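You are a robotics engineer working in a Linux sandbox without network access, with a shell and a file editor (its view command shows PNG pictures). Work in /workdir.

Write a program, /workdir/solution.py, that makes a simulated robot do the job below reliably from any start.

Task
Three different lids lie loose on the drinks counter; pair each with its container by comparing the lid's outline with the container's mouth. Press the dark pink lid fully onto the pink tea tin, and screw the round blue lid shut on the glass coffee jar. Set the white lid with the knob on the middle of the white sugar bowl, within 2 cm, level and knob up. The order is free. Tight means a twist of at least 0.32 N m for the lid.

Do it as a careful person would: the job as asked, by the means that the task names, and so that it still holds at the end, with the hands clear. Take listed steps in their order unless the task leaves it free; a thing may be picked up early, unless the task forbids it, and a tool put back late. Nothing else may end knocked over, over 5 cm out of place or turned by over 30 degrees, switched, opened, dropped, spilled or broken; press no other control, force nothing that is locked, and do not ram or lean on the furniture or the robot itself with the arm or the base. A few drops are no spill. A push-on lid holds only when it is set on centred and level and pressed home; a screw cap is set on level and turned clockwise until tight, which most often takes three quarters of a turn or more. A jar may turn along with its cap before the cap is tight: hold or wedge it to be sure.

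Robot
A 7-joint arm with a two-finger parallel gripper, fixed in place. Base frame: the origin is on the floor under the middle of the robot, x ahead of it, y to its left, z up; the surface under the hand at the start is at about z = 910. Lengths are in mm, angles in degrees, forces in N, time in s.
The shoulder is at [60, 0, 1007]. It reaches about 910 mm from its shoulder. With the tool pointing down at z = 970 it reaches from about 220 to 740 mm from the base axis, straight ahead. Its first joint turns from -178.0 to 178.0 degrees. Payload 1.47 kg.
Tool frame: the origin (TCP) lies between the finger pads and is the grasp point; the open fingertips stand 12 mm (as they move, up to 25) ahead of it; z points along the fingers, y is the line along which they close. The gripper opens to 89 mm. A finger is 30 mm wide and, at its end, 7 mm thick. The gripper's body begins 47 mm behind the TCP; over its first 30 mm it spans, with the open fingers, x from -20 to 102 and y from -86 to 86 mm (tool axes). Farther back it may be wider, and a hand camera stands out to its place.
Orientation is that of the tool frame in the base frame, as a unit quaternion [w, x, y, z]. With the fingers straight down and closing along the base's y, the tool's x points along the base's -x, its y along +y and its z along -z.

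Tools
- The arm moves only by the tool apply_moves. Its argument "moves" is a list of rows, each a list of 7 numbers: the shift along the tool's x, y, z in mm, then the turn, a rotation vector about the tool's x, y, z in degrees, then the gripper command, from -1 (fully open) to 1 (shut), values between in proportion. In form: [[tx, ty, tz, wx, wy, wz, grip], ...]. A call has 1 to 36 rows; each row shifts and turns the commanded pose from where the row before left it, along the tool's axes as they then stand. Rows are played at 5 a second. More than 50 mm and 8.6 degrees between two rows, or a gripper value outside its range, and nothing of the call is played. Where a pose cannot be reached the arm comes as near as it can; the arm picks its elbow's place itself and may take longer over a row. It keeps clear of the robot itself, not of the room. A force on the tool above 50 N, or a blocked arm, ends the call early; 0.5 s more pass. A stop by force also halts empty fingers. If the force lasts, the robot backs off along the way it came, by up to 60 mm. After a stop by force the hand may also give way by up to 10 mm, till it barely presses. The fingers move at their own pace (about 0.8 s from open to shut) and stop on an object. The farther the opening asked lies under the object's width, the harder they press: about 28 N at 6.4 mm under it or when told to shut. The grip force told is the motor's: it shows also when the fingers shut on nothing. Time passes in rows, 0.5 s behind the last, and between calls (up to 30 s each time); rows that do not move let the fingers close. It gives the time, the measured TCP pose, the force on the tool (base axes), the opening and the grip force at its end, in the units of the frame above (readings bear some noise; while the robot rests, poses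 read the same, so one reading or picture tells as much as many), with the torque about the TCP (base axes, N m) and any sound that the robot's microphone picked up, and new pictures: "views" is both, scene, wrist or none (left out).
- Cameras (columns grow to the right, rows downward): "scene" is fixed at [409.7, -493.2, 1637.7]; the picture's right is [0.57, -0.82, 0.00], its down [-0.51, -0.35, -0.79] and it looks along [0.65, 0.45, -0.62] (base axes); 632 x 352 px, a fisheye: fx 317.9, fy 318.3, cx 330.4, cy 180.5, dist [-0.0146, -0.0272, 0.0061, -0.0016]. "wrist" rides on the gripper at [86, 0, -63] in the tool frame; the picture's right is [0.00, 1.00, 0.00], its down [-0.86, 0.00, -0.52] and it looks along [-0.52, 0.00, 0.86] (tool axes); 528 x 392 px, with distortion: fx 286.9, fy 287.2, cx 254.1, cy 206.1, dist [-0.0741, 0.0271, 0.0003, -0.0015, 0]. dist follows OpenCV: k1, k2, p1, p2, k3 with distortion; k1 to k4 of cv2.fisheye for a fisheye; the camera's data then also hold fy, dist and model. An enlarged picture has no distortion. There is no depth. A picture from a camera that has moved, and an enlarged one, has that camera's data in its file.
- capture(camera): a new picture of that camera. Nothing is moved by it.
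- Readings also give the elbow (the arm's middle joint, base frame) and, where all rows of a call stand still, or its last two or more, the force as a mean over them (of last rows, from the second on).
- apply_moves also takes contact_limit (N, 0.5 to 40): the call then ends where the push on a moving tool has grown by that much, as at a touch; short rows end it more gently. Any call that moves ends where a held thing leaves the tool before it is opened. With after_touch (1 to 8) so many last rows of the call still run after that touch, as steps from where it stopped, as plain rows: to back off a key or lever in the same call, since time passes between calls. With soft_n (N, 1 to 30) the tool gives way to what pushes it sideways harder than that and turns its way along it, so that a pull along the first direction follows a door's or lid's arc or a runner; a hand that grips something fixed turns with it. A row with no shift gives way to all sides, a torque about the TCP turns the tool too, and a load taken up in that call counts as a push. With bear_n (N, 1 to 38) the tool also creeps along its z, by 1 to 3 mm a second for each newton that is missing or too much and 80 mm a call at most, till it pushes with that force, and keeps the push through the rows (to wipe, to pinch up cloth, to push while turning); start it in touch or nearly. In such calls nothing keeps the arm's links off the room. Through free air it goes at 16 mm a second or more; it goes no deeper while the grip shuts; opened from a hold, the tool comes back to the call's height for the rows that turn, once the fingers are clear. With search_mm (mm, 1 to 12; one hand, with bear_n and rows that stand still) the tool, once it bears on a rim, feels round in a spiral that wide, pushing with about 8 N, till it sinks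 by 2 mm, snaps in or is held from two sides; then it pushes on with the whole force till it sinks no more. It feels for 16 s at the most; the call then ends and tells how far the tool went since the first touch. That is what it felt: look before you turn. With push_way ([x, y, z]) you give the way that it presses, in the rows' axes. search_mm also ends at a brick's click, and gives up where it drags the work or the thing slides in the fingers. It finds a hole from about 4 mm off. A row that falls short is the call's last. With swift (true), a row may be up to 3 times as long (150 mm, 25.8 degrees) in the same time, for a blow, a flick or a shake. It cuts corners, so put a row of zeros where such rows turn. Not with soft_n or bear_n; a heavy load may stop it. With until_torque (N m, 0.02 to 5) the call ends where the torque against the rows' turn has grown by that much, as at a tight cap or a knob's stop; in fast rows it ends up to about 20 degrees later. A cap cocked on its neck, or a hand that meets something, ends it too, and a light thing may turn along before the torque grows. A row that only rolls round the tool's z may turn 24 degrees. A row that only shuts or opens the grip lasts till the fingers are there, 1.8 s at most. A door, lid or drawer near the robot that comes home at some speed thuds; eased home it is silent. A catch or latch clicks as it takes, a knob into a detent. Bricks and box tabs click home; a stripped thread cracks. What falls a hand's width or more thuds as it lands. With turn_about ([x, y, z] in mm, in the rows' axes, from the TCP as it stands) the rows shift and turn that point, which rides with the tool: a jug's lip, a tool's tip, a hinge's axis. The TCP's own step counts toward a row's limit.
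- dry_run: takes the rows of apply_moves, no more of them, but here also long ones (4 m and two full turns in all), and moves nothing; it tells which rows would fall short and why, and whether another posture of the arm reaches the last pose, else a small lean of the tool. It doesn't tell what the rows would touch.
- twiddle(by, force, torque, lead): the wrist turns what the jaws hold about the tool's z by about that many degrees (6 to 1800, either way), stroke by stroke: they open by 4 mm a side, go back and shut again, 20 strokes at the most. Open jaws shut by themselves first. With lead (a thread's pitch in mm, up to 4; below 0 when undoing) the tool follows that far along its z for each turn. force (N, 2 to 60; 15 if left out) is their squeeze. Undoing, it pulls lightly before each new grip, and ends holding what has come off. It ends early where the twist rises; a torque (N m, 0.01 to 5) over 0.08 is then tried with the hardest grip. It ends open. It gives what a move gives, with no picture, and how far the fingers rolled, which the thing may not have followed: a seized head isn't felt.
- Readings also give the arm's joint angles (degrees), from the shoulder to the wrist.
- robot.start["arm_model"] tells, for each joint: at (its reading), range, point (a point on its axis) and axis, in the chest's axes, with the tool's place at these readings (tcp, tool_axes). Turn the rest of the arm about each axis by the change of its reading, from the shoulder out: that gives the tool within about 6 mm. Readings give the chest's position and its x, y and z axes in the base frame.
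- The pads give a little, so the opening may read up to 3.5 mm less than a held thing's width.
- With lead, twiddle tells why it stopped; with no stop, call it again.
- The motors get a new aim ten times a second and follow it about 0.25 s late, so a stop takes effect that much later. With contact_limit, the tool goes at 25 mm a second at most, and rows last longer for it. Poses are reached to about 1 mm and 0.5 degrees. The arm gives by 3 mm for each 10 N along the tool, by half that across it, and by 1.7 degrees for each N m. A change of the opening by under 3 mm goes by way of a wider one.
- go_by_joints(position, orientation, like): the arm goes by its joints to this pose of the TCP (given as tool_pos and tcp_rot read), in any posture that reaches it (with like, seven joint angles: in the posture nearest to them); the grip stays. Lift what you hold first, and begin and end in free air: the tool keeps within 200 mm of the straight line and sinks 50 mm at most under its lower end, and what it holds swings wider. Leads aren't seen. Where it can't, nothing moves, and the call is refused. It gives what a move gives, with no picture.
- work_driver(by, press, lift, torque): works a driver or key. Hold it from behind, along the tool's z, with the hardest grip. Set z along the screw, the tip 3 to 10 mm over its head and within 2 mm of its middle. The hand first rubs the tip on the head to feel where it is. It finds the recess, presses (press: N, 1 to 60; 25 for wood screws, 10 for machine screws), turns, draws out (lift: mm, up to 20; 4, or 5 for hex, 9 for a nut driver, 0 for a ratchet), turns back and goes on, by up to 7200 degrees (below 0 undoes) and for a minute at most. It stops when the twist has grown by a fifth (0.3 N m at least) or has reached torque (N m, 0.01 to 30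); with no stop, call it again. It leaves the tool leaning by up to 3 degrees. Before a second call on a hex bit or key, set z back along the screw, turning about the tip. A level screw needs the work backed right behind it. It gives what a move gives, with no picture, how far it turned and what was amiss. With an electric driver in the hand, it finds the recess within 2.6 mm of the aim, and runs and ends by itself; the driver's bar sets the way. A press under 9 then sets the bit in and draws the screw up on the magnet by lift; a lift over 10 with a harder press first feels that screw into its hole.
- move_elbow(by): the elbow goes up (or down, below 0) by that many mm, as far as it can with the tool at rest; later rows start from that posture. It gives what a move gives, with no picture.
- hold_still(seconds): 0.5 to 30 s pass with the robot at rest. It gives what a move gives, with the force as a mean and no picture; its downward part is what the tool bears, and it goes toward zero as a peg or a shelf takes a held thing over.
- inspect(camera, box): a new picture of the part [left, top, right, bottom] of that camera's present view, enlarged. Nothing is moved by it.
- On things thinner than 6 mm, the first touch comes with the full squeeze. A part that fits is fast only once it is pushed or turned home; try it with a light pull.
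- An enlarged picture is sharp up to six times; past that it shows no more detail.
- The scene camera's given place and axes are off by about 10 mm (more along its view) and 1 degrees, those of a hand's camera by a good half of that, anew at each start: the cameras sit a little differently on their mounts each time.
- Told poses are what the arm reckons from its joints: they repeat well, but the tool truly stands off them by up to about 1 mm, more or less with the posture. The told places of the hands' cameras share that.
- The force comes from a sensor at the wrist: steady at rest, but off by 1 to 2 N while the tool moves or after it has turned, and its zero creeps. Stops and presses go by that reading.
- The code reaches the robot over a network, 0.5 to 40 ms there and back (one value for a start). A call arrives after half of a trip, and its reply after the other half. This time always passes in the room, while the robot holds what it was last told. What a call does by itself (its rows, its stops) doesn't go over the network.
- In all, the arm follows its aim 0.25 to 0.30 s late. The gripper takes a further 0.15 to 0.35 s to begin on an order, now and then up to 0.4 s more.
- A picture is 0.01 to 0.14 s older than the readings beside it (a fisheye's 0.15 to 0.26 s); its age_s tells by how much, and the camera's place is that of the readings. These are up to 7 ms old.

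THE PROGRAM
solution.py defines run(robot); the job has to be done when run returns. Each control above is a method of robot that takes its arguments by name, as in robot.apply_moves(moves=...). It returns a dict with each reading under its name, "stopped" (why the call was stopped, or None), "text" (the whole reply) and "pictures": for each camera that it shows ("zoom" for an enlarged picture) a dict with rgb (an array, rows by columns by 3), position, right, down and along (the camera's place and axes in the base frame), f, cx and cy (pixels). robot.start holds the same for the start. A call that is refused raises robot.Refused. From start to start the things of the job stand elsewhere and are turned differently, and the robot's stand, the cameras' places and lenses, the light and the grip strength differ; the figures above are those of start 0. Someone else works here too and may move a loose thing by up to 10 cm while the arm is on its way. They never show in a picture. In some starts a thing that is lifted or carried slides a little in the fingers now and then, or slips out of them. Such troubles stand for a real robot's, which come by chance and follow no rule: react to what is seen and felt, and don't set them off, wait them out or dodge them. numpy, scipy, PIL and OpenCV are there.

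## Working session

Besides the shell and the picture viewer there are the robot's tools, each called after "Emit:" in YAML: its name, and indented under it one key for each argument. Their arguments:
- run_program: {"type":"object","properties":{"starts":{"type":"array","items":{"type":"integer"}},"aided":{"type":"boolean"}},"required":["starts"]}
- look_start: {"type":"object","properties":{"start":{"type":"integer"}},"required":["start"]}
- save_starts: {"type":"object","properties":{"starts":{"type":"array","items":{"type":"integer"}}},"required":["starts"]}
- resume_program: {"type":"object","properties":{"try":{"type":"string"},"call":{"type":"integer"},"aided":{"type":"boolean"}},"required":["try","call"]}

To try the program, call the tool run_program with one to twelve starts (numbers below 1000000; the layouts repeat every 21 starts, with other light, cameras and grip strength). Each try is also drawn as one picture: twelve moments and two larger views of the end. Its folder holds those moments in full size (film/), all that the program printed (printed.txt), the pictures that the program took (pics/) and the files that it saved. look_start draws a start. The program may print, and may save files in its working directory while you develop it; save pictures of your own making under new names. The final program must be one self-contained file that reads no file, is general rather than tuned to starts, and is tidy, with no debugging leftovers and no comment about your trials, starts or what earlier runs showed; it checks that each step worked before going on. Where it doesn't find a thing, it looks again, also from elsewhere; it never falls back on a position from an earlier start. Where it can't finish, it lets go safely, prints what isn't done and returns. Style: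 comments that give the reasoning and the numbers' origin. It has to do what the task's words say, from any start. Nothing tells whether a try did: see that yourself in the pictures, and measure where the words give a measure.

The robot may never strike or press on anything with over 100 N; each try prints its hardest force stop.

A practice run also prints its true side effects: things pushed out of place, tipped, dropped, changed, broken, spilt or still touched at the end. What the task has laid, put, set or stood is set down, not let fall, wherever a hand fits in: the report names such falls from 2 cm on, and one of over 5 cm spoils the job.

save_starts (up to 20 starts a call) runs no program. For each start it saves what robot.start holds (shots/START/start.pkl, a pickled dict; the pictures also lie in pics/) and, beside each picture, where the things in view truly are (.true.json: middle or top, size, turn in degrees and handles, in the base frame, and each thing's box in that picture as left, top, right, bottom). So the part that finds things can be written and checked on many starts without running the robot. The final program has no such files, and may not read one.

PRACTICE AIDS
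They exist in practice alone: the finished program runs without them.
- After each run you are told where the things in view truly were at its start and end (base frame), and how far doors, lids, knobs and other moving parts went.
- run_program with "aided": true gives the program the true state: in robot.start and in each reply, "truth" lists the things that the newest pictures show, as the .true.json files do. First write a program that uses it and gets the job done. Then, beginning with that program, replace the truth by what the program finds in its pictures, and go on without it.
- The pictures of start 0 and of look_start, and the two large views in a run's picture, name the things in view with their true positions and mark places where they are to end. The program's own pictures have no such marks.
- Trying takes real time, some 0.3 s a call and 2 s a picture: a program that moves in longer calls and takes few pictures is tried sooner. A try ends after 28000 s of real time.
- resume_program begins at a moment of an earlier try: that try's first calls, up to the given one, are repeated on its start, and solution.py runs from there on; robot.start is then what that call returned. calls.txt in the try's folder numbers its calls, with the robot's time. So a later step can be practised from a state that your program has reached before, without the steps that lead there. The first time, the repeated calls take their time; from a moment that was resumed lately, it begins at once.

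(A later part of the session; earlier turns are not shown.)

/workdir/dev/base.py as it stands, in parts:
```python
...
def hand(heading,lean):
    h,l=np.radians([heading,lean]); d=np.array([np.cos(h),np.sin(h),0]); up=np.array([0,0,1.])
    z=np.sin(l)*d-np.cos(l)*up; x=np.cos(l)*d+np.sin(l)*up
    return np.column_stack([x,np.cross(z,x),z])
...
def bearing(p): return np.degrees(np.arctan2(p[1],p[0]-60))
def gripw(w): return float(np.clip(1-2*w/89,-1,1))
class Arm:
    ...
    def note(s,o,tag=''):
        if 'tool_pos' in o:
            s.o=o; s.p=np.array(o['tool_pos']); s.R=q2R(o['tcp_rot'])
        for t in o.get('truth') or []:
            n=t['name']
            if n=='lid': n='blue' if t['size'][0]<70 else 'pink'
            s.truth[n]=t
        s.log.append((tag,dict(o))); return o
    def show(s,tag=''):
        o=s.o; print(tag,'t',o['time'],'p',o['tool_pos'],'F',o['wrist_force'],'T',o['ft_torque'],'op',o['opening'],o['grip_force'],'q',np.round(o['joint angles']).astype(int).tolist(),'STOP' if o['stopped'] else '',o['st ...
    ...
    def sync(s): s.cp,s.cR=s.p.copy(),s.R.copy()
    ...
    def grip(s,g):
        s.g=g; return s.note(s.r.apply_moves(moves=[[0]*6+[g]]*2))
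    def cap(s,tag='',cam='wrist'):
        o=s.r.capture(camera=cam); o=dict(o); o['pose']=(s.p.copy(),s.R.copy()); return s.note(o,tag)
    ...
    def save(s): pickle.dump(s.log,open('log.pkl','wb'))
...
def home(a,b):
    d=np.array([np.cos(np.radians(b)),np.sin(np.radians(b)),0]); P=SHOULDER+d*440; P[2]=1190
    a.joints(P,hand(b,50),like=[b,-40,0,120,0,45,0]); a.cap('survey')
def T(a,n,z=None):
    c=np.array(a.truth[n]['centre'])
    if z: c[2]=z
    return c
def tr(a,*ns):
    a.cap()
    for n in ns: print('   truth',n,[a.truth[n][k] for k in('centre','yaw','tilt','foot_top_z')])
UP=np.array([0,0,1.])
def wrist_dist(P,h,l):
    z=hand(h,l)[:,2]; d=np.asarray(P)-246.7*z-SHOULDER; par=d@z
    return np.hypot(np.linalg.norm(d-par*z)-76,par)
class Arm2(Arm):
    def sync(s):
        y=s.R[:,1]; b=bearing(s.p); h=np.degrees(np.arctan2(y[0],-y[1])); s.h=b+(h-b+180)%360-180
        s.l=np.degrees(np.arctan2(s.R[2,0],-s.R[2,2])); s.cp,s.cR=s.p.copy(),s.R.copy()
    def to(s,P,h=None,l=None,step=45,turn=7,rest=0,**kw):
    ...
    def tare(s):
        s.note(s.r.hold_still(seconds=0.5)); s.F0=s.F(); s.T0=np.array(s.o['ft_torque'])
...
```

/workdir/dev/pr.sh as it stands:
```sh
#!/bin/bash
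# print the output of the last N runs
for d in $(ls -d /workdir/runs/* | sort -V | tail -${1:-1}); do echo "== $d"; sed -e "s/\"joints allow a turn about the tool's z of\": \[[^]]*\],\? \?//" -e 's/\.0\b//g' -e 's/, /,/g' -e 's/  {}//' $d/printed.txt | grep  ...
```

```bash
cd /workdir; dev/pr.sh
```

```text
== /workdir/runs/007_start11
 t 6.5 p [266.5,-242.5,1167.8] F [0.6,0.8,0.1] T [-0.08,0.13,0.01] op 88.7 0.1 q [18,-71,-47,121,-15,86,-50] 
 t 9.6 p [267.8,-242.1,937.7] F [0.5,0.7,0.6] T [-0.1,0.15,0.01] op 88.7 0 q [7,-81,-74,149,-36,67,-61]   {'mean force': [0.61,0.62,0.37],}
grip t 11.9 p [267.9,-242.1,937.8] F [0.6,0.6,0.5] T [-0.08,0.14,0.03] op 65.5 27.8 q [7,-81,-74,149,-36,67,-61]   {'mean force': [0.5,0.68,0.55],}
   truth blue [[268,-242,923],45,0,[910,936]]
lift t 13.7 p [266.5,-242,1168.3] F [0.4,0.4,0.2] T [-0.03,0.1,0.03] op 65.5 27.8 q [18,-71,-47,121,-15,86,-50] 
   truth blue [[266,-242,1153],45,0,[1140,1166]]
over t 18.8 p [598.8,-604.6,1105.5] F [0.2,1.2,0.3] T [-0.1,0.09,-0.07] op 65.2 27 q [113,-61,-122,30,-34,61,-21]   {'mean force': [0.03,1.14,0.44],}
   truth blue [[596,-604,1091],-5,1,[1078,1105]]
   truth coffee jar [[598,-605,991],153,0,[910,1073]]
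touch t 21.7 p [599.3,-603.8,1100.3] F [0,0,0.3] T [-0.01,0.03,-0.01] op 65.2 26.8 q [109,-59,-121,37,-35,57,-20] STOP stopped in row 7: the force on the tool changed by as much as was asked; the commanded pose now lies on the row's line,as far along as the tool got {'stopped in row 7': "the force on the tool changed by as much 
   truth blue [[597,-603,1086],-5,0,[1073,1099]]
   truth coffee jar [[598,-605,991],153,0,[910,1073]]
  press [-0.  -0.1 -3. ] [ 599.3 -603.9 1100.3] [ 0.4 -1.2  2.6] [-0.02 -0.16  0.08]  
  press [ 0.   0.1 -5.3] [ 599.3 -604.2 1100.2] [-0.4 -0.4  5.1] [-0.03 -0.14  0.1 ]  
  press [-0.1 -0.3 -6.9] [ 599.3 -603.9 1100.1] [ 0.  -0.9  6.2] [-0.07 -0.12  0.09]  
turn t 27.5 p [598.6,-605,1093.8] F [-0.2,-0.9,0] T [-0.08,0.01,-0.02] op 65.2 26.8 q [125,-54,-147,37,-54,61,44] 
   truth blue [[598,-603,1080],-55,1,[1066,1093]]
   truth coffee jar [[597,-605,992],146,1,[910,1075]]
  press [-0.1  0.2  0.5] [ 599.3 -604.7 1092.6] [-1.  -1.7 -0.9] [ 0.02 -0.17  0.08]  
  press [0.1 0.6 0.3] [ 598.9 -605.3 1092.5] [-0.8 -1.9 -0.6] [ 0.05 -0.15  0.07]  
regrip t 36.7 p [599,-605,1100.9] F [-0.2,-1.2,2.3] T [0.03,0,0.01] op 64.7 27.8 q [111,-61,-119,33,-37,60,-20]   {'mean force': [-0.14,-0.66,0.9],}
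  press [ 0.6  0.9 -3.4] [ 598.6 -604.9 1100.9] [-0.6 -1.4  4.9] [0.07 0.   0.03]  
  press [ 1.   0.7 -5.2] [ 598.1 -604.9 1100.9] [-0.6 -1.5  7.4] [0.11 0.01 0.03]  
  press [ 1.   0.7 -6.3] [ 598.1 -605.1 1100.9] [-0.8 -1.6  8.1] [ 0.09 -0.01  0.02]  
turn t 42.6 p [601,-602.9,1100.4] F [0.8,1.4,6.1] T [0.03,-0.31,0.06] op 64.7 27.5 q [126,-54,-148,34,-53,62,43] 
   truth blue [[601,-602,1066],-113,0,[1053,1079]]
   truth coffee jar [[600,-601,992],127,0,[910,1073]]
  press [-2.  -1.2 -4.2] [ 601.1 -603.  1100.4] [0.4 1.8 6.1] [ 0.08 -0.3   0.07]  
  press [-2.1 -1.2 -2.7] [ 601.3 -602.8 1100.4] [0.6 0.8 4. ] [ 0.02 -0.36  0.05]  
regrip t 52.2 p [599.2,-604.9,1102.2] F [0.1,1.1,2.5] T [0.09,-0.04,0.03] op 65.2 27.7 q [112,-61,-120,31,-37,61,-20]   {'mean force': [0.28,0.94,1.8],}
  press [ 0.1 -0.4 -4. ] [ 598.9 -604.4 1102.1] [0.2 1.2 5. ] [ 0.05 -0.02  0.03]  
  press [-0.2 -0.3 -5.5] [ 599.2 -604.3 1101.8] [-0.2  1.4  6.9] [0.04 0.03 0.03]  
  press [ 0.3 -0.2 -6.7] [ 598.7 -604.2 1101.8] [0.2 1.2 7.8] [ 0.01 -0.01  0.04]  
turn t 58 p [598.1,-605.3,1101.9] F [0.9,-0.9,6.4] T [-0.11,0.07,0.02] op 65.2 27.3 q [125,-54,-144,35,-56,62,44] 
   truth blue [[598,-606,1066],-163,2,[1052,1081]]
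   truth coffee jar [[600,-607,992],111,2,[909,1075]]
  press [ 1.   1.4 -5.2] [ 598.1 -605.9 1101.9] [ 0.8 -1.1  6. ] [-0.1   0.09  0.  ]  
  press [ 1.   1.3 -3.7] [ 598.2 -606.  1101.9] [ 0.4 -1.2  4.3] [-0.06  0.01  0.04]  
regrip t 67.8 p [599.6,-605.1,1101.8] F [-0.8,-1.1,0] T [-0.05,-0.02,0.02] op 64.4 26.9 q [111,-62,-117,32,-40,61,-20]   {'mean force': [-0.39,-0.82,-0.04],}
  press [-0.  -0.  -2.9] [ 599.1 -605.  1101.7] [-0.9 -1.2  3.4] [-0.03  0.    0.02]  
  press [ 0.5 -0.  -5.1] [ 598.4 -605.2 1101.7] [ 0.2 -1.3  5.2] [ 0.01 -0.01  0.02]  
  press [ 0.4  0.2 -6.8] [ 598.6 -605.6 1101.7] [ 0.3 -1.3  7. ] [ 0.11 -0.01  0.05]  
turn t 73.6 p [599.5,-605,1101.4] F [1.2,-1.2,6.3] T [-0.11,-0.04,0.04] op 64.4 26.9 q [125,-56,-142,33,-59,64,44] 
   truth blue [[600,-609,1065],147,0,[1052,1079]]
   truth coffee jar [[601,-609,992],105,0,[910,1074]]
  press [-0.8 -0.3 -4.8] [ 599.9 -605.2 1101.4] [ 1.  -0.9  5.6] [-0.01  0.    0.03]  
  press [-0.5 -0.4 -3.4] [ 599.8 -605.3 1101.4] [ 0.8 -0.8  4.6] [-0.04  0.02  0.01]  
regrip t 83.1 p [597.4,-604.9,1113.1] F [0.5,-1.9,6.5] T [-0.17,0.21,-0.16] op 4.9 24.4 q [110,-62,-114,32,-42,61,-19] STOP stopped in row 2: the held thing left the tool; the commanded pose is now the measured one {'mean force': [-0.12,-0.41,2.45],'stopped in row 2': 'the held thing left the tool; the commanded pose is now the 
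  press [  3.1   1.3 -13.4] [ 596.6 -606.7 1113.4] [-0.8 -1.4  8.2] [-0.06 -0.01 -0.02]  
  press [  3.3   1.6 -14.3] [ 596.3 -607.2 1113.3] [-0.9 -1.8  9.1] [-0.04 -0.01  0.02]  
  press [  3.9   2.2 -14.7] [ 595.5 -608.1 1113. ] [-0.9 -2.   9.8] [-0.06 -0.01  0.  ]  
turn t 88.9 p [595.5,-608.1,1112.5] F [-1,-2.2,8.4] T [-0.1,0,-0.02] op 0 22.3 q [126,-57,-139,29,-61,65,43] 
   truth blue [[611,-587,1068],144,8,[1049,1086]]
   truth coffee jar [[606,-597,995],104,9,[906,1084]]
  press [  3.2   1.1 -12.5] [ 596.1 -607.3 1112.9] [-0.6 -1.5  6.6] [-0.13  0.04 -0.03]  
  press [  3.1   1.4 -10.7] [ 596.1 -607.8 1112.8] [-0.9 -1.4  5.8] [-0.12 -0.01  0.  ]  
regrip t 99.3 p [595.9,-604.7,1118.2] F [-0.1,-0.1,-0.3] T [0,-0.05,0.01] op 0 22.9 q [113,-63,-113,27,-44,64,-20]   {'mean force': [-0.21,-0.15,-0.22],}
  press [ 1.5 -0.2 -5.8] [ 595.9 -604.7 1115.3] [-0.1 -0.3 -0.1] [ 0.03 -0.02  0.04]  
  press [ 1.3 -0.3 -6. ] [ 596.1 -604.7 1112.5] [-0.1 -0.  -0.2] [-0.01 -0.04  0.  ]  
  press [ 1.3 -0.7 -5.6] [ 596.1 -604.3 1109. ] [ 0.1 -0.1 -0.5] [-0.01 -0.04  0.  ]  
turn t 105.3 p [596,-605.7,1109.2] F [-0.1,-0.1,-0.3] T [-0.03,-0.03,0] op 0 22.8 q [125,-57,-137,29,-63,67,43] 
   truth blue [[601,-608,1065],144,0,[1052,1078]]
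   truth coffee jar [[601,-608,991],103,0,[910,1073]]
  press [ 1.   0.4 -5.5] [ 596.4 -605.4 1108.9] [-0.4  0.2 -0.2] [-0.04 -0.06  0.03]  
  press [ 0.9  0.4 -5.7] [ 596.4 -605.4 1109. ] [-0.3 -0.  -0.3] [-0.03 -0.06  0.02]  
regrip t 115.2 p [594.4,-604.4,1122.7] F [0,-0.3,-0.4] T [0.01,-0.04,0.03] op 0 20.1 q [116,-64,-113,21,-45,66,-21]   {'mean force': [0.03,-0.18,-0.43],}
```

```bash
cd /workdir; cat >> dev/base.py <<'E'
def bear(a,f,turn=0,n=5,**kw):
    d=-a.cR[2]; o=a.note(a.r.apply_moves(moves=[[0,0,0,*map(float,d*turn/n),a.g]]*n,bear_n=f,push_way=[float(v) for v in d],**kw))
    a.h-=turn; a.cR=hand(a.h,a.l); return o
def unload(a):
    for i in range(8):
        f=a.o['wrist_force'][2]-a.F0[2]
        if f<1.5: break
        a.to(a.cp+UP*f*0.5,rest=1); print('   unload',round(f*.5,1),a.p,a.o['wrist_force'])
    a.cp=a.p.copy()
E
cat > dev/e4.py <<'E'
def run(robot):
    a=Arm2(robot)
    try:
        b=45*np.sign(a.p[1]); home(a,b); L=45
        a.to(a.cp,b,70); a.cap()
        c=T(a,'blue',938); h=bearing(c)+80
        a.to(c+UP*230,h,L); a.to(c+UP*30); a.to(c,step=10,rest=2); a.grip(1); a.show('grip'); tr(a,'blue')
        a.to(c+UP*230)
        j=T(a,'coffee jar',1073+28); b=bearing(j)
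        a.to(j+UP*25,b); a.to(j+UP*3,b+25,rest=3); a.show('over'); tr(a,'blue','coffee jar'); a.tare()
        a.to(j-UP*25,step=2,contact_limit=4); a.show('touch'); tr(a,'blue','coffee jar')
        print(bear(a,12,n=10,search_mm=5)['text']); tr(a,'blue','coffee jar')
        for k in range(7):
            bear(a,18); a.show('bear')
            bear(a,18,50,10); a.show('turn'); tr(a,'blue','coffee jar')
            unload(a); a.grip(-1); z=T(a,'blue',1079); a.to(z,b+25,rest=2); a.show('back'); a.cp=a.p.copy(); a.to(z,rest=2); a.tare(); a.grip(1)
    finally: a.save(); print('\n'*1800)
E
cat dev/base.py dev/e4.py > solution.py
```

```text
(no output)
```

Emit:
run_program:
  starts: [11]
  aided: true

```text
start 11: the program ran to its end; ended at 172 s after 119 calls; force stops 0; side effects: coffee jar/cap is still touched; picture: runs/008_start11/film.png
truly, at the start (base frame, mm): tea tin middle [386.0, -598.0, 966.0], turned 3.0 degrees; sugar bowl lid middle [334.0, -159.0, 928.0], turned 69.0 degrees; sugar bowl middle [320.0, -440.0, 942.0], turned -162.0 degrees; coffee jar middle [598.0, -605.0, 991.0], turned 153.0 degrees; lid middle [197.0, -369.0, 919.0], turned 45.0 degrees; kitchen scale tare button middle [21.0, -523.0, 929.0], slid to -0.0 (shut 0.0, open 2.0); kitchen scale middle [120.0, -544.0, 919.0], turned -135.0 degrees; lid middle [267.0, -242.0, 923.0], turned 45.0 degrees
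truly, at the end (base frame, mm): tea tin middle [386.0, -598.0, 966.0], turned 3.0 degrees; sugar bowl lid middle [376.0, -205.0, 928.0], turned 70.0 degrees; sugar bowl middle [320.0, -440.0, 942.0], turned -162.0 degrees; coffee jar middle [595.0, -596.0, 992.0], turned 56.0 degrees; lid middle [595.0, -596.0, 1064.0], turned 3.0 degrees; water jug middle [620.0, -341.0, 1015.0], turned -155.0 degrees
truly, parts that move: kitchen scale tare button slides from 0 (shut) to 2 (open) mm: -0 at the start, -0 to -0 on the way, -0 at the end

   truth blue [[593.0, -597.0, 1064.0], 3.0, 0, [1051.0, 1077.0]]
   truth coffee jar [[593.0, -597.0, 991.0], 57.0, 0, [910.0, 1073.0]]
   unload 9.2 [ 593.7 -596.8 1080.1] [-0.8, -2.0, 10.0]
   unload 5.1 [ 594.1 -596.8 1080.3] [-2.1, -1.1, 5.5]
   unload 2.9 [ 594.2 -596.9 1080.3] [-1.4, -1.5, 3.0]
   unload 1.6 [ 594.3 -596.9 1080.3] [-1.4, -2.0, 2.2]
   unload 1.2 [ 595.2 -596.1 1080.2] [-1.7, -2.0, 1.7]
   unload 1.0 [ 595.2 -596.3 1080.2] [-1.5, -1.6, 0.5]
back t 167.5 p [595.0, -596.4, 1079.0] F [0.2, -0.7, -0.4] T [0.05, -0.02, 0.06] op 88.4 0.0 q [97, -62, -106, 54, -50, 50, -11]   {'mean force': [0.04, -0.45, -0.27], "joints allow a turn about the tool's z of": [210.0, -160.0]}
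```

```bash
cd /workdir; dev/pr.sh 1 | sed "s/{'mean force.*//"
```

```text
== /workdir/runs/008_start11
grip t 11.9 p [266.1,-240.6,938.5] F [0.4,0.8,0.6] T [-0.1,0.13,0] op 65.5 27.7 q [6,-83,-75,149,-35,67,-62]   
   truth blue [[266,-240,923],45,0,[910,936]]
over t 18.8 p [598.1,-604.3,1101.9] F [0.3,1.3,0.6] T [-0.09,0.14,-0.09] op 65.5 27.6 q [105,-57,-121,44,-33,52,-19]   
   truth blue [[598,-605,1087],-9,0,[1073,1100]]
   truth coffee jar [[598,-605,991],153,0,[910,1073]]
touch t 23.1 p [597.6,-604.6,1081.8] F [0.8,-0.8,0.7] T [0.01,-0.03,0] op 65.5 28.3 q [102,-57,-120,50,-34,48,-18] STOP stopped in row 14: the force on the tool changed by as much as was asked; the commanded pose now lies on the row's line,as far along as the tool got {'stopped in row 14': "the force on the tool changed by as mu
   truth blue [[598,-605,1067],-9,0,[1053,1080]]
   truth coffee jar [[598,-605,992],153,0,[910,1073]]
time: 40.3
tool_pos: [594.5,-599.3,1082.4]
tcp_rot: [0.083,0.905,-0.184,0.375]
wrist_force: [-2.1,-3.3,7.6]
mean force: [0.1,-0.25,7.6]
ft_torque: [-0.22,0.19,0.04]
opening: 65.5
grip_force: 28.3
joint angles: [99.5,-56,-118.6,54.4,-35.8,46,-16.4]
elbow: [148.1,-246,1149.9]
joints allow a turn about the tool's z of: [210,-160]
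the tool went since the first touch: [-2.9,5.1,0.5]
chest position: [-0.3,0.1,1007]
chest axes: [[1,0,0.0002],[0,1,-0.0001],[-0.0002,0.0001,1]]
   truth blue [[594,-600,1067],-9,1,[1053,1081]]
   truth coffee jar [[594,-601,992],157,1,[910,1075]]
bear t 41.8 p [593.9,-599.1,1082.2] F [-2.1,-3.5,16.5] T [-0.07,0.17,0.04] op 65.5 27.3 q [99,-56,-118,56,-36,45,-16]   
turn t 44.4 p [593.6,-598.2,1081.5] F [-4.2,-1.4,17.2] T [-0.01,0.2,0.02] op 65.5 28.3 q [121,-46,-150,55,-56,51,53] 
   truth blue [[593,-599,1066],-59,0,[1053,1079]]
   truth coffee jar [[593,-599,992],150,0,[910,1074]]
   unload 8.4 [ 594.9 -598.3 1081.5] [-3.1,-1.2,10.4]
   unload 5 [ 595.3 -598.5 1081.6] [-2.4,-1.5,5.9]
   unload 2.7 [ 595.5 -598.4 1081.6] [-1.3,-1.8,3.1]
   unload 1.3 [ 595.4 -598.2 1081.6] [-1.2,-1.8,2.1]
   unload 0.8 [ 596.4 -598.1 1081.6] [-1.8,-1.7,2.1]
   unload 0.8 [ 596.3 -597.9 1081.5] [-1.5,-1.7,2.2]
   unload 0.9 [ 596.9 -596.7 1081.6] [-1.4,-1.7,2]
   unload 0.8 [ 597.7 -596.5 1081.7] [-1.4,-1,0.4]
back t 56 p [594.8,-597.3,1078.9] F [0.2,-0.2,-0.1] T [0.02,0,0.01] op 88.4 0 q [99,-57,-116,54,-38,48,-16]   
bear t 61.5 p [594.5,-596.5,1079.1] F [1,-2.1,15.6] T [0.22,0.02,0.02] op 65.5 27.6 q [98,-57,-116,56,-38,45,-15]   
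turn t 64.1 p [594.6,-596.8,1078.3] F [0,-1.4,17.8] T [-0.13,0.1,0.02] op 65.5 27.8 q [119,-46,-146,56,-59,51,54] 
   truth blue [[594,-597,1065],-108,0,[1052,1078]]
   truth coffee jar [[594,-597,991],150,0,[910,1073]]
   unload 9 [ 594.7 -596.9 1078.4] [-0.9,-1.8,9.8]
   unload 5 [ 594.8 -596.9 1078.4] [-1.2,-1.1,6.1]
   unload 3.1 [ 595.5 -596.8 1078.8] [-0.5,-1.3,2.7]
   unload 1.4 [ 595.6 -597.  1078.9] [-0.4,-1,2.3]
   unload 1.2 [ 595.3 -596.7 1078.8] [0.1,-1.5,2.2]
   unload 1.2 [ 595.7 -596.8 1078.9] [0.1,-0.9,2]
   unload 1 [ 595.7 -596.6 1078.9] [0.6,-1.2,0.4]
back t 74.9 p [594.4,-597.4,1078.4] F [0.1,-0.4,0] T [0.04,0.01,0.02] op 88.4 0.1 q [98,-58,-114,54,-40,48,-15]   
bear t 80.7 p [594.7,-596.4,1079.7] F [-0.8,0.1,15.9] T [0.16,0.1,0.06] op 65.5 28.3 q [97,-58,-114,56,-41,46,-14]   
turn t 83.3 p [594.6,-596.1,1079.1] F [0.8,-1.7,18.3] T [0.04,0.27,0.09] op 65.5 28.1 q [118,-46,-144,55,-61,52,54] 
   truth blue [[594,-597,1065],-158,0,[1052,1078]]
   truth coffee jar [[595,-597,992],149,0,[910,1073]]
   unload 9.2 [ 594.8 -596.4 1079.2] [-0.4,0.6,10.3]
   unload 5.2 [ 594.8 -596.8 1079. ] [-0.4,0.2,5]
   unload 2.6 [ 594.9 -596.9 1079. ] [-0.4,0.2,3.5]
   unload 1.8 [ 595.  -597.1 1079.1] [-0.2,0,2.4]
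   unload 1.3 [ 595.3 -596.8 1079.1] [-0.8,-1,1.9]
   unload 1 [ 595.3 -597.  1079.1] [-0.8,-0.7,0.5]
back t 92.9 p [594.8,-597.1,1079.4] F [-0.1,-0.1,-0.2] T [-0.01,-0.04,0] op 88.7 0.1 q [98,-59,-112,54,-43,48,-14]   
bear t 98.7 p [594.5,-596.5,1079.7] F [-0.2,-1.5,16.7] T [0.22,0.02,0.05] op 65.2 27.9 q [97,-59,-112,56,-43,47,-13]   
turn t 101.3 p [594.4,-596.3,1079.2] F [0.4,-1.5,17.1] T [-0.2,0.04,0.09] op 65.2 27.8 q [117,-47,-141,55,-63,54,54] 
   truth blue [[595,-597,1064],152,0,[1051,1077]]
   truth coffee jar [[595,-597,991],150,0,[910,1073]]
   unload 8.7 [ 594.6 -596.3 1079.3] [0,-0.9,9.4]
   unload 4.9 [ 594.5 -596.4 1079.4] [0.9,-1.2,6]
   unload 3.2 [ 594.7 -596.4 1079.4] [-0.3,-1.1,3.7]
   unload 2 [ 594.6 -596.4 1079.5] [-0.1,-0.5,2.1]
   unload 1.2 [ 595.6 -596.4 1079.5] [-1.8,-0.4,-0.9]
back t 111.8 p [595.8,-596.2,1079.1] F [-0.2,-0.3,-0.8] T [0,-0.1,0.03] op 88.7 0.1 q [98,-60,-110,54,-45,49,-13]   
bear t 117.6 p [595.7,-595.5,1079.7] F [2,-1.6,16.2] T [0.14,0.04,0.01] op 64.7 27.7 q [96,-60,-110,56,-45,47,-12]   
turn t 120.1 p [595.9,-595.3,1079.2] F [1,-1.5,18.6] T [-0.04,0.25,0.14] op 64.7 27.7 q [116,-48,-139,55,-65,54,55] 
   truth blue [[596,-596,1064],102,0,[1051,1077]]
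   truth coffee jar [[596,-596,992],149,0,[910,1073]]
   unload 9.6 [ 596.1 -595.5 1079.2] [0.6,-0.4,8.6]
   unload 4.6 [ 596.3 -595.7 1079.2] [-0.1,0,4.3]
   unload 2.5 [ 596.6 -596.1 1079.2] [0.2,-0.2,2.7]
   unload 1.7 [ 596.5 -596.  1079.2] [0.2,-0.1,2.2]
   unload 1.4 [ 596.3 -595.6 1079.2] [0.4,-0.7,1.3]
   unload 1 [ 596.8 -595.8 1079.3] [0.4,-0.5,0.1]
back t 130 p [595.2,-595.8,1079.2] F [0.1,-0.5,-0.2] T [0.04,-0.01,0.05] op 88.7 0.1 q [97,-60,-109,54,-47,49,-12]   
bear t 135.8 p [595.8,-595.3,1079] F [1.8,-1.5,16.4] T [0.22,0.14,-0.02] op 64.7 27.6 q [96,-60,-109,56,-47,47,-12]   
turn t 138.4 p [594.4,-596.6,1079.1] F [-1.7,-2.2,17.5] T [-0.04,0.24,0.23] op 64.7 27.4 q [115,-48,-137,55,-67,55,55] 
   truth blue [[594,-597,1064],53,0,[1051,1077]]
   truth coffee jar [[594,-597,991],106,0,[910,1073]]
   unload 8.9 [ 594.6 -596.7 1079.1] [-2.3,-1,9.4]
   unload 4.8 [ 594.8 -597.1 1079.1] [-1.6,-1.3,5.2]
   unload 2.7 [ 595.  -597.1 1079.1] [-0.9,-1.6,2.8]
   unload 1.5 [ 595.1 -597.1 1079.1] [-1.1,-2,2.4]
   unload 1.3 [ 595.9 -597.2 1079.2] [-1.6,-2.3,1.8]
   unload 1 [ 596.2 -596.7 1079.2] [-1.5,-2.4,2.2]
   unload 1.2 [ 596.7 -596.9 1079.4] [-0.2,-1.4,-1.7]
back t 149.3 p [594,-595.3,1078.9] F [-0.2,-0.1,-0.5] T [-0.02,-0.07,0.02] op 88.7 0.1 q [96,-61,-108,55,-48,49,-11]   
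bear t 155.1 p [595,-595.2,1080] F [0.3,-1.3,16.6] T [0.23,0.11,0.07] op 64.7 27.6 q [96,-61,-107,55,-49,49,-11]   
turn t 157.7 p [593.5,-596.8,1080.1] F [-0.8,-2.3,18.2] T [-0.09,0.19,0.18] op 64.4 27.6 q [115,-49,-135,55,-68,56,56] 
   truth blue [[593,-597,1064],3,0,[1051,1077]]
   truth coffee jar [[593,-597,991],57,0,[910,1073]]
   unload 9.2 [ 593.7 -596.8 1080.1] [-0.8,-2,10]
   unload 5.1 [ 594.1 -596.8 1080.3] [-2.1,-1.1,5.5]
   unload 2.9 [ 594.2 -596.9 1080.3] [-1.4,-1.5,3]
   unload 1.6 [ 594.3 -596.9 1080.3] [-1.4,-2,2.2]
   unload 1.2 [ 595.2 -596.1 1080.2] [-1.7,-2,1.7]
   unload 1 [ 595.2 -596.3 1080.2] [-1.5,-1.6,0.5]
back t 167.5 p [595,-596.4,1079] F [0.2,-0.7,-0.4] T [0.05,-0.02,0.06] op 88.4 0 q [97,-62,-106,54,-50,50,-11]   
```

```bash
cd /workdir; cat > dev/moved.py <<'E'
import pickle,sys,glob,numpy as np
d=glob.glob(f'/workdir/runs/{int(sys.argv[1]):03d}_*')[0]
last={};t=0
for i,(tag,o) in enumerate(pickle.load(open(d+'/log.pkl','rb'))):
    t=o.get('time',t)
    for th in o.get('truth') or []:
        if th['name']==sys.argv[2]: print(i,t,th['centre'],end='; ')
E
python3 dev/moved.py 8 "sugar bowl lid"; grep -n -B1 -A3 " 130.0 s" runs/008_start11/calls.txt; ls runs/008_start11/film
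cat > dev/e5.py <<'E'
def run(robot):
    a=Arm2(robot); a.sync(); a.g=-1
    try:
        a.cap(); b=bearing(a.p); c=T(a,'blue',1077)
        def tcp(h): return c-hand(h,a.l)@[-15,0,23]
        a.to(tcp(b+20)+UP*12,b+20); a.grip(gripw(40)); a.show(); a.tare()
        a.to(a.cp-UP*25,step=2,contact_limit=4); a.show('touch'); print(tcp(b+20))
        kw=dict(turn_about=[-15,0,23])
        for f,t in ((38,0),(38,0),(38,8),(38,8),(38,8),(38,8),(38,8),(38,-3),(38,-3),(38,-3),(38,-3),(38,-3),(38,-3)):
            bear(a,f,t,8,**kw); a.show(f'turn {t}'); tr(a,'blue','coffee jar')
    finally: a.save(); print('\n'*1800)
E
cat dev/base.py dev/e5.py > solution.py
```

```text
0 0.0 [334.0, -159.0, 928.0]; 1 2.4 [334.0, -159.0, 928.0]; 2 2.4 [334.0, -159.0, 928.0]; 3 3.6 [334.0, -159.0, 928.0]; 4 3.6 [334.0, -159.0, 928.0]; 5 6.5 [334.0, -159.0, 928.0]; 6 8.1 [359.0, -186.0, 928.0]; 7 9.7 [376.0, -205.0, 928.0]; 8 11.9 [376.0, -205.0, 928.0]; 9 11.9 [376.0, -205.0, 928.0]; 10 13.9 [376.0, -205.0, 928.0]; 11 16.8 [376.0, -205.0, 928.0]; 12 18.8 [376.0, -205.0, 928.0]; 13 18.8 [376.0, -205.0, 928.0]; 14 19.8 [376.0, -205.0, 928.0]; 15 23.1 [376.0, -205.0, 928.0]; 16 23.1 [376.0, -205.0, 928.0]; 17 40.3 [376.0, -205.0, 928.0]; 18 40.3 [376.0, -205.0, 928.0]; 19 41.8 [376.0, -205.0, 928.0]; 20 44.4 [376.0, -205.0, 928.0]; 21 44.4 [376.0, -205.0, 928.0]; 22 45.4 [376.0, -205.0, 928.0]; 23 46.3 [376.0, -205.0, 928.0]; 24 47.4 [376.0, -205.0, 928.0]; 25 48.3 [376.0, -205.0, 928.0]; 26 49.3 [376.0, -205.0, 928.0]; 27 50.2 [376.0, -205.0, 928.0]; 28 51.2 [376.0, -205.0, 928.0]; 29 52.1 [376.0, -205.0, 928.0]; 30 53.5 [376.0, -205.0, 928.0]; 31 56.0 [376.0, -205.0, 928.0]; 32 57.2 [376.0, -205.0, 928.0]; 33 58.2 [376.0, -205.0, 928.0]; 34 60.0 [376.0, -205.0, 928.0]; 35 61.5 [376.0, -205.0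, 928.0]; 36 64.1 [376.0, -205.0, 928.0]; 37 64.1 [376.0, -205.0, 928.0]; 38 65.1 [376.0, -205.0, 928.0]; 39 66.0 [376.0, -205.0, 928.0]; 40 67.0 [376.0, -205.0, 928.0]; 41 67.9 [376.0, -205.0, 928.0]; 42 68.9 [376.0, -205.0, 928.0]; 43 69.8 [376.0, -205.0, 928.0]; 44 70.8 [376.0, -205.0, 928.0]; 45 72.3 [376.0, -205.0, 928.0]; 46 74.9 [376.0, -205.0, 928.0]; 47 76.0 [376.0, -205.0, 928.0]; 48 77.1 [376.0, -205.0, 928.0]; 49 79.2 [376.0, -205.0, 928.0]; 50 80.7 [376.0, -205.0, 928.0]; 51 83.3 [376.0, -205.0, 928.0]; 52 83.3 [376.0, -205.0, 928.0]; 53 84.2 [376.0, -205.0, 928.0]; 54 85.2 [376.0, -205.0, 928.0]; 55 86.2 [376.0, -205.0, 928.0]; 56 87.1 [376.0, -205.0, 928.0]; 57 88.1 [376.0, -205.0, 928.0]; 58 89.0 [376.0, -205.0, 928.0]; 59 90.4 [376.0, -205.0, 928.0]; 60 92.9 [376.0, -205.0, 928.0]; 61 94.1 [376.0, -205.0, 928.0]; 62 95.1 [376.0, -205.0, 928.0]; 63 97.2 [376.0, -205.0, 928.0]; 64 98.7 [376.0, -205.0, 928.0]; 65 101.3 [376.0, -205.0, 928.0]; 66 101.3 [376.0, -205.0, 928.0]; 67 102.3 [376.0, -205.0, 928.0]; 68 103.2 [376.0, -205.0, 928.0]; 69 104.2 [376.0, -205.0, 928.0]; 70 105.1 [376.0, -205.0, 928.0]; 71 106.9 [376.0, -205.0, 928.0]; 72 109.2 [376.0, -205.0, 928.0]; 73 111.8 [376.0, -205.0, 928.0]; 74 112.9 [376.0, -205.0, 928.0]; 75 113.9 [376.0, -205.0, 928.0]; 76 116.0 [376.0, -205.0, 928.0]; 77 117.6 [376.0, -205.0, 928.0]; 78 120.1 [376.0, -205.0, 928.0]; 79 120.1 [376.0, -205.0, 928.0]; 80 121.1 [376.0, -205.0, 928.0]; 81 122.1 [376.0, -205.0, 928.0]; 82 123.0 [376.0, -205.0, 928.0]; 83 124.0 [376.0, -205.0, 928.0]; 84 124.9 [376.0, -205.0, 928.0]; 85 125.9 [376.0, -205.0, 928.0]; 86 127.4 [376.0, -205.0, 928.0]; 87 130.0 [376.0, -205.0, 928.0]; 88 131.1 [376.0, -205.0, 928.0]; 89 132.2 [376.0, -205.0, 928.0]; 90 134.2 [376.0, -205.0, 928.0]; 91 135.8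 [376.0, -205.0, 928.0]; 92 138.4 [376.0, -205.0, 928.0]; 93 138.4 [376.0, -205.0, 928.0]; 94 139.3 [376.0, -205.0, 928.0]; 95 140.3 [376.0, -205.0, 928.0]; 96 141.2 [376.0, -205.0, 928.0]; 97 142.2 [376.0, -205.0, 928.0]; 98 143.1 [376.0, -205.0, 928.0]; 99 144.1 [376.0, -205.0, 928.0]; 100 145.2 [376.0, -205.0, 928.0]; 101 146.8 [376.0, -205.0, 928.0]; 102 149.3 [376.0, -205.0, 928.0]; 103 150.5 [376.0, -205.0, 928.0]; 104 151.5 [376.0, -205.0, 928.0]; 105 153.6 [376.0, -205.0, 928.0]; 106 155.1 [376.0, -205.0, 928.0]; 107 157.7 [376.0, -205.0, 928.0]; 108 157.7 [376.0, -205.0, 928.0]; 109 158.7 [376.0, -205.0, 928.0]; 110 159.6 [376.0, -205.0, 928.0]; 111 160.6 [376.0, -205.0, 928.0]; 112 161.5 [376.0, -205.0, 928.0]; 113 162.5 [376.0, -205.0, 928.0]; 114 163.4 [376.0, -205.0, 928.0]; 115 165.0 [376.0, -205.0, 928.0]; 116 167.5 [376.0, -205.0, 928.0]; 117 168.7 [376.0, -205.0, 928.0]; 118 169.7 [376.0, -205.0, 928.0]; 119 171.8 [376.0, -205.0, 928.0]; 86-86 127.4 s apply_moves
87:87 130.0 s apply_moves
88-88 131.1 s apply_moves
89-89 132.2 s hold_still
90-90 134.2 s apply_moves
00_0s.png
01_12s.png
02_40s.png
03_57s.png
04_70s.png
05_81s.png
06_93s.png
07_104s.png
08_120s.png
09_142s.png
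10_159s.png
11_172s.png
```

Emit:
resume_program:
  try: "008_start11"
  call: 87
  aided: true

```text
start 11: the program ran to its end; ended at 172 s after 31 calls; force stops 0; side effects: coffee jar/cap is still touched; picture: runs/009_start11/film.png
truly, at the start (base frame, mm): tea tin middle [386.0, -598.0, 966.0], turned 3.0 degrees; sugar bowl lid middle [334.0, -159.0, 928.0], turned 69.0 degrees; sugar bowl middle [320.0, -440.0, 942.0], turned -162.0 degrees; coffee jar middle [598.0, -605.0, 991.0], turned 153.0 degrees; lid middle [197.0, -369.0, 919.0], turned 45.0 degrees; kitchen scale tare button middle [21.0, -523.0, 929.0], slid to -0.0 (shut 0.0, open 2.0); kitchen scale middle [120.0, -544.0, 919.0], turned -135.0 degrees; lid middle [267.0, -242.0, 923.0], turned 45.0 degrees
truly, at the end (base frame, mm): tea tin middle [386.0, -598.0, 966.0], turned 3.0 degrees; sugar bowl lid middle [376.0, -205.0, 928.0], turned 70.0 degrees; sugar bowl middle [320.0, -440.0, 942.0], turned -162.0 degrees; coffee jar middle [611.0, -600.0, 994.0], turned 133.0 degrees; lid middle [615.0, -607.0, 1067.0], turned 158.0 degrees; water jug middle [620.0, -341.0, 1015.0], turned -155.0 degrees
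truly, parts that move: kitchen scale tare button slides from 0 (shut) to 2 (open) mm: -0 at the start, -0 to -0 on the way, -0 at the end
 [644.5, -638.0, 1086.5] F [-20.6, 18.0, 26.6] T [0.43, -0.61, 1.25] op 67.9 8.1 q [109, -62, -134, 50, -91, 12, 57]   {"joints allow a turn about the tool's z of": [120.0, -230.0], 'stops so far': 9}
   truth blue [[616.0, -606.0, 1067.0], 158.0, 7, [1049.0, 1085.0]]
   truth coffee jar [[611.0, -599.0, 994.0], 132.0, 7, [908.0, 1080.0]]
turn -3 t 172.3 p [646.1, -639.5, 1085.9] F [-19.1, 17.5, 29.1] T [0.48, -0.34, 1.06] op 69.3 7.3 q [108, -64, -131, 49, -88, 11, 49]   {"joints allow a turn about the tool's z of": [120.0, -220.0], 'stops so far': 9}
   truth blue [[615.0, -607.0, 1067.0], 158.0, 7, [1049.0, 1085.0]]
   truth coffee jar [[611.0, -600.0, 994.0], 133.0, 7, [908.0, 1080.0]]
```

```bash
cd /workdir; sed -i "s/ -e 's\/  {}\/\/'/ -e 's\/  {}\/\/' -e \"s\/{'mean force': [^}]*\\\\],\\\\?}\/\/\" -e 's\/; the commanded pose now.*\/\/'/" dev/pr.sh; dev/pr.sh 1
```

```text
== /workdir/runs/009_start11
 t 134.1 p [591.8,-593.3,1115.8] F [-0.2,-0.3,0] T [0.03,-0.02,0.03] op 40.3 0.1 q [99,-57,-110,52,-47,52,-7]   
touch t 137.6 p [591.6,-593.1,1104.1] F [0,0.1,1] T [-0.05,-0.02,-0.02] op 40.3 0.1 q [97,-57,-110,55,-48,49,-6] STOP stopped in row 10: the force on the tool changed by as much as was asked
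[ 591.09293877 -593.38238995 1103.8899399 ]
turn 0 t 140.8 p [591,-592.7,1103.8] F [-0.9,0.6,2.1] T [0.04,-0.02,0.02] op 40 0.3 q [94,-56,-109,61,-49,44,-4] STOP stopped in row 8: the arm was blocked; the commanded pose is now the measured one {'mean force': [0.51,-0.48,25.27],'stops so far': 1,'stopped in row 8': 'the arm was blocked; the commanded pose is now the measur
   truth blue [[596,-596,1064],102,0,[1051,1077]]
   truth coffee jar [[596,-596,992],149,0,[910,1073]]
turn 0 t 143.4 p [590.8,-592.4,1103.6] F [-0.7,0.6,2.4] T [0.04,0,0.01] op 40 0 q [91,-56,-109,65,-51,38,-2] STOP stopped in row 8: the arm was blocked; the commanded pose is now the measured one {'mean force': [-3.35,2.6,23.5],'stops so far': 2,'stopped in row 8': 'the arm was blocked; the commanded pose is now the measured one
   truth blue [[597,-597,1064],102,1,[1051,1077]]
   truth coffee jar [[597,-596,992],149,1,[910,1074]]
turn 8 t 146.1 p [594.7,-591.6,1103.2] F [-0.6,0.4,2.5] T [0.03,0.03,0.04] op 40 0.2 q [91,-52,-115,70,-56,30,13] STOP stopped in row 8: the arm was blocked; the commanded pose is now the measured one {'stops so far': 3,'stopped in row 8': 'the arm was blocked; the commanded pose is now the measured one'}
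   truth blue [[602,-597,1064],95,1,[1050,1079]]
   truth coffee jar [[601,-596,992],142,1,[910,1075]]
turn 8 t 148.8 p [600.7,-593,1103.3] F [-1,0.8,2.3] T [-0.06,-0.04,0.01] op 40 0 q [95,-48,-123,72,-64,25,30] STOP stopped in row 8: the arm was blocked; the commanded pose is now the measured one {'stops so far': 4,'stopped in row 8': 'the arm was blocked; the commanded pose is now the measured one'}
   truth blue [[608,-600,1065],88,3,[1050,1081]]
   truth coffee jar [[605,-596,993],134,3,[909,1077]]
turn 8 t 151.5 p [606.6,-598.2,1103.2] F [-0.6,0.6,1.8] T [-0.08,-0.01,-0.01] op 40 0.1 q [101,-45,-132,70,-73,23,48] STOP stopped in row 8: the arm was blocked; the commanded pose is now the measured one {'stops so far': 5,'stopped in row 8': 'the arm was blocked; the commanded pose is now the measured one'}
   truth blue [[613,-605,1066],82,6,[1048,1083]]
   truth coffee jar [[610,-599,994],129,6,[908,1080]]
turn 8 t 154.1 p [611,-609,1100.4] F [-1.1,-0.1,2.9] T [-0.07,0,0.02] op 41.2 0.2 q [106,-45,-138,67,-82,25,64] STOP stopped in row 8: the arm was blocked; the commanded pose is now the measured one {'stops so far': 6,'stopped in row 8': 'the arm was blocked; the commanded pose is now the measured one'}
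   truth blue [[617,-602,1066],95,6,[1048,1084]]
   truth coffee jar [[612,-597,994],128,6,[908,1080]]
turn 8 t 157.4 p [620.5,-610.8,1098.6] F [-3.3,3,2.8] T [-0.09,0.08,0.02] op 42.9 0.6 q [111,-46,-141,64,-88,30,77] STOP stopped in row 8: the arm was blocked (hand on something outside); the commanded pose is now the measured one {'stops so far': 7,'stopped in row 8': 'the arm was blocked (hand on something outside); the comman
   truth blue [[624,-595,1066],110,7,[1048,1085]]
   truth coffee jar [[616,-593,994],127,7,[907,1082]]
turn -3 t 160.6 p [628.8,-618.5,1095.6] F [-7.8,7.3,2.1] T [-0.07,-0.02,0.1] op 44.4 5.2 q [111,-49,-141,61,-93,26,78] STOP stopped in row 8: the arm was blocked (hand on something outside); the commanded pose is now the measured one {'stops so far': 8,'stopped in row 8': 'the arm was blocked (hand on something outside); the com
   truth blue [[627,-598,1067],127,8,[1047,1086]]
   truth coffee jar [[618,-594,995],127,8,[906,1083]]
turn -3 t 162.8 p [637.7,-630.4,1088.8] F [-10.5,7.2,28] T [0.13,-0.03,0.46] op 63.2 11.1 q [112,-54,-140,55,-94,22,74]   {'stops so far': 8}
   truth blue [[622,-599,1067],142,7,[1049,1084]]
   truth coffee jar [[615,-595,994],128,6,[907,1081]]
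turn -3 t 165.4 p [638.1,-631.6,1088.8] F [-6.7,6.1,2.3] T [-0.11,0.01,0.14] op 63.5 10.5 q [110,-56,-138,55,-94,19,70] STOP stopped in row 8: the arm was blocked (hand on something outside); the commanded pose is now the measured one {'stops so far': 9,'stopped in row 8': 'the arm was blocked (hand on something outside); the co
   truth blue [[619,-601,1067],148,6,[1050,1083]]
   truth coffee jar [[613,-596,994],128,6,[908,1080]]
turn -3 t 167.8 p [642.7,-636.7,1087] F [-24.3,20.8,23.8] T [0.34,-0.64,1.4] op 67.3 8.9 q [109,-60,-136,51,-94,13,64]   {'stops so far': 9}
   truth blue [[617,-604,1067],156,6,[1049,1084]]
   truth coffee jar [[612,-598,994],131,6,[909,1079]]
turn -3 t 170 p [644.5,-638,1086.5] F [-20.6,18,26.6] T [0.43,-0.61,1.25] op 67.9 8.1 q [109,-62,-134,50,-91,12,57]   {'stops so far': 9}
   truth blue [[616,-606,1067],158,7,[1049,1085]]
   truth coffee jar [[611,-599,994],132,7,[908,1080]]
turn -3 t 172.3 p [646.1,-639.5,1085.9] F [-19.1,17.5,29.1] T [0.48,-0.34,1.06] op 69.3 7.3 q [108,-64,-131,49,-88,11,49]   {'stops so far': 9}
   truth blue [[615,-607,1067],158,7,[1049,1085]]
   truth coffee jar [[611,-600,994],133,7,[908,1080]]
```

```bash
cd /workdir; cat > dev/e6.py <<'E'
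def nt(n,t,z): return np.array([(n-t)/2**.5,(n+t)/2**.5,z])
def near(yaw,b): return b+(yaw-b+45)%90-45
def run(robot):
    a=Arm2(robot)
    try:
        b=45*np.sign(a.p[1]); home(a,b); a.to(a.cp,b,70); a.cap()
        c=T(a,'tea tin',1010); h=near(a.truth['tea tin']['yaw'],bearing(c)); print(h,bearing(c),wrist_dist(c,h,25))
        a.to(c+UP*100,h,35); a.to(c+UP*45,h,25); a.to(c,step=10,rest=2); a.tare(); a.grip(1); a.show('grip'); tr(a,'tea tin')
        a.to(c+UP*10,rest=3); a.show('lift'); tr(a,'tea tin')
        a.to(nt(580,-180,1020),h+40,step=15); a.to(a.cp-UP*15,step=2,contact_limit=3); a.show('down'); a.grip(-1); a.to(a.cp+UP*100); tr(a,'tea tin')
        c=T(a,'coffee jar',1066); h=bearing(c)
        a.to(c+UP*50,h,38); a.to(c,step=10,rest=2); a.tare(); a.grip(1); a.show('grip'); tr(a,'coffee jar')
        a.to(c+UP*12,rest=3); a.show('lift'); tr(a,'coffee jar')
        a.to(nt(690,-100,1078),step=15,rest=2); a.show(); tr(a,'coffee jar'); a.to(a.cp-UP*18,step=2,contact_limit=4); a.show('down'); a.grip(-1); a.to(a.cp+UP*50); tr(a,'coffee jar')
        c=T(a,'pink',928); h=near(a.truth['pink']['yaw'],bearing(c))
        a.to(c+UP*190,h,0); a.to(c+UP*30); a.to(c,step=10,rest=2); a.show(); a.grip(1); a.show('grip'); tr(a,'pink')
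        a.to(c+UP*130); t=T(a,'tea tin',1023+18); h=near(a.truth['tea tin']['yaw'],bearing(t))
        a.to(t+UP*17,h,rest=2); a.tare(); tr(a,'pink','tea tin'); a.to(t-UP*16,step=2,contact_limit=3); a.show('touch'); tr(a,'pink','tea tin')
        for f in (5,10,15,20,25):
            bear(a,f,n=8); a.show(f); tr(a,'pink')
        unload(a); a.grip(-1); a.to(a.cp+UP*45); tr(a,'pink','tea tin'); a.grip(1); a.tare(); a.to(a.cp-UP*40,step=2,contact_limit=3); a.show('touch')
        for f in (20,30,38):
            bear(a,f,n=8); a.show(f); tr(a,'pink')
        unload(a); a.to(a.cp+UP*60); a.grip(-1); tr(a,'pink','tea tin')
    finally: a.save(); print('\n'*1800)
E
sed -i "s/; print('   unload'.*//" dev/base.py
cat dev/base.py dev/e6.py > solution.py
```

```text
(no output)
```

Emit:
run_program:
  starts: [9]
  aided: true

```text
start 9: the program ran to its end; ended at 92 s after 74 calls; force stops 0; side effects: none; picture: runs/010_start9/film.png
truly, at the start (base frame, mm): tea tin middle [687.0, 374.0, 966.0], turned 136.0 degrees; sugar bowl lid middle [289.0, 508.0, 928.0], turned -15.0 degrees; sugar bowl middle [430.0, 385.0, 942.0], turned -58.0 degrees; coffee jar middle [638.0, 540.0, 991.0], turned -162.0 degrees; lid middle [321.0, 264.0, 923.0], turned 135.0 degrees; lid middle [448.0, 194.0, 919.0], turned 135.0 degrees
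truly, at the end (base frame, mm): tea tin middle [570.0, 321.0, 966.0], turned 171.0 degrees; sugar bowl lid middle [289.0, 508.0, 928.0], turned -15.0 degrees; sugar bowl middle [430.0, 385.0, 942.0], turned -58.0 degrees; coffee jar middle [561.0, 418.0, 991.0], turned -160.0 degrees; lid middle [447.0, 190.0, 919.0], turned 135.0 degrees; lid middle [321.0, 264.0, 923.0], turned 135.0 degrees; kitchen scale middle [615.0, 49.0, 919.0], turned -45.0 degrees; kitchen scale tare button middle [593.0, -50.0, 929.0], slid to -0.0 (shut 0.0, open 2.0); water jug middle [420.0, 618.0, 1015.0], turned -65.0 degrees
truly, parts that move: kitchen scale tare button slides from 0 (shut) to 2 (open) mm: -0 at the start, -0 to -0 on the way, -0 at the end
 t 82.9 p [534.7, 280.2, 1039.0] F [-7.8, -5.8, 31.1] T [0.29, 0.12, 0.07] op 0.0 22.8 q [38, 13, -9, 90, 2, 75, 32]   {'mean force': [-7.17, -5.32, 28.63], "joints allow a turn about the tool's z of": [140.0, -210.0]}
   truth pink [[447.0, 190.0, 919.0], 135.0, 0, [910.0, 928.0]]
38 t 85.0 p [535.3, 280.3, 1038.9] F [-8.4, -5.9, 38.2] T [0.38, 0.1, 0.08] op 0.0 22.3 q [38, 12, -8, 90, 2, 74, 32]   {'mean force': [-8.45, -5.87, 36.75], "joints allow a turn about the tool's z of": [150.0, -210.0]}
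   truth pink [[447.0, 190.0, 919.0], 135.0, 0, [910.0, 928.0]]
   truth pink [[447.0, 190.0, 919.0], 135.0, 0, [910.0, 928.0]]
   truth tea tin [[570.0, 321.0, 966.0], 171.0, 0, [910.0, 1023.0]]
```

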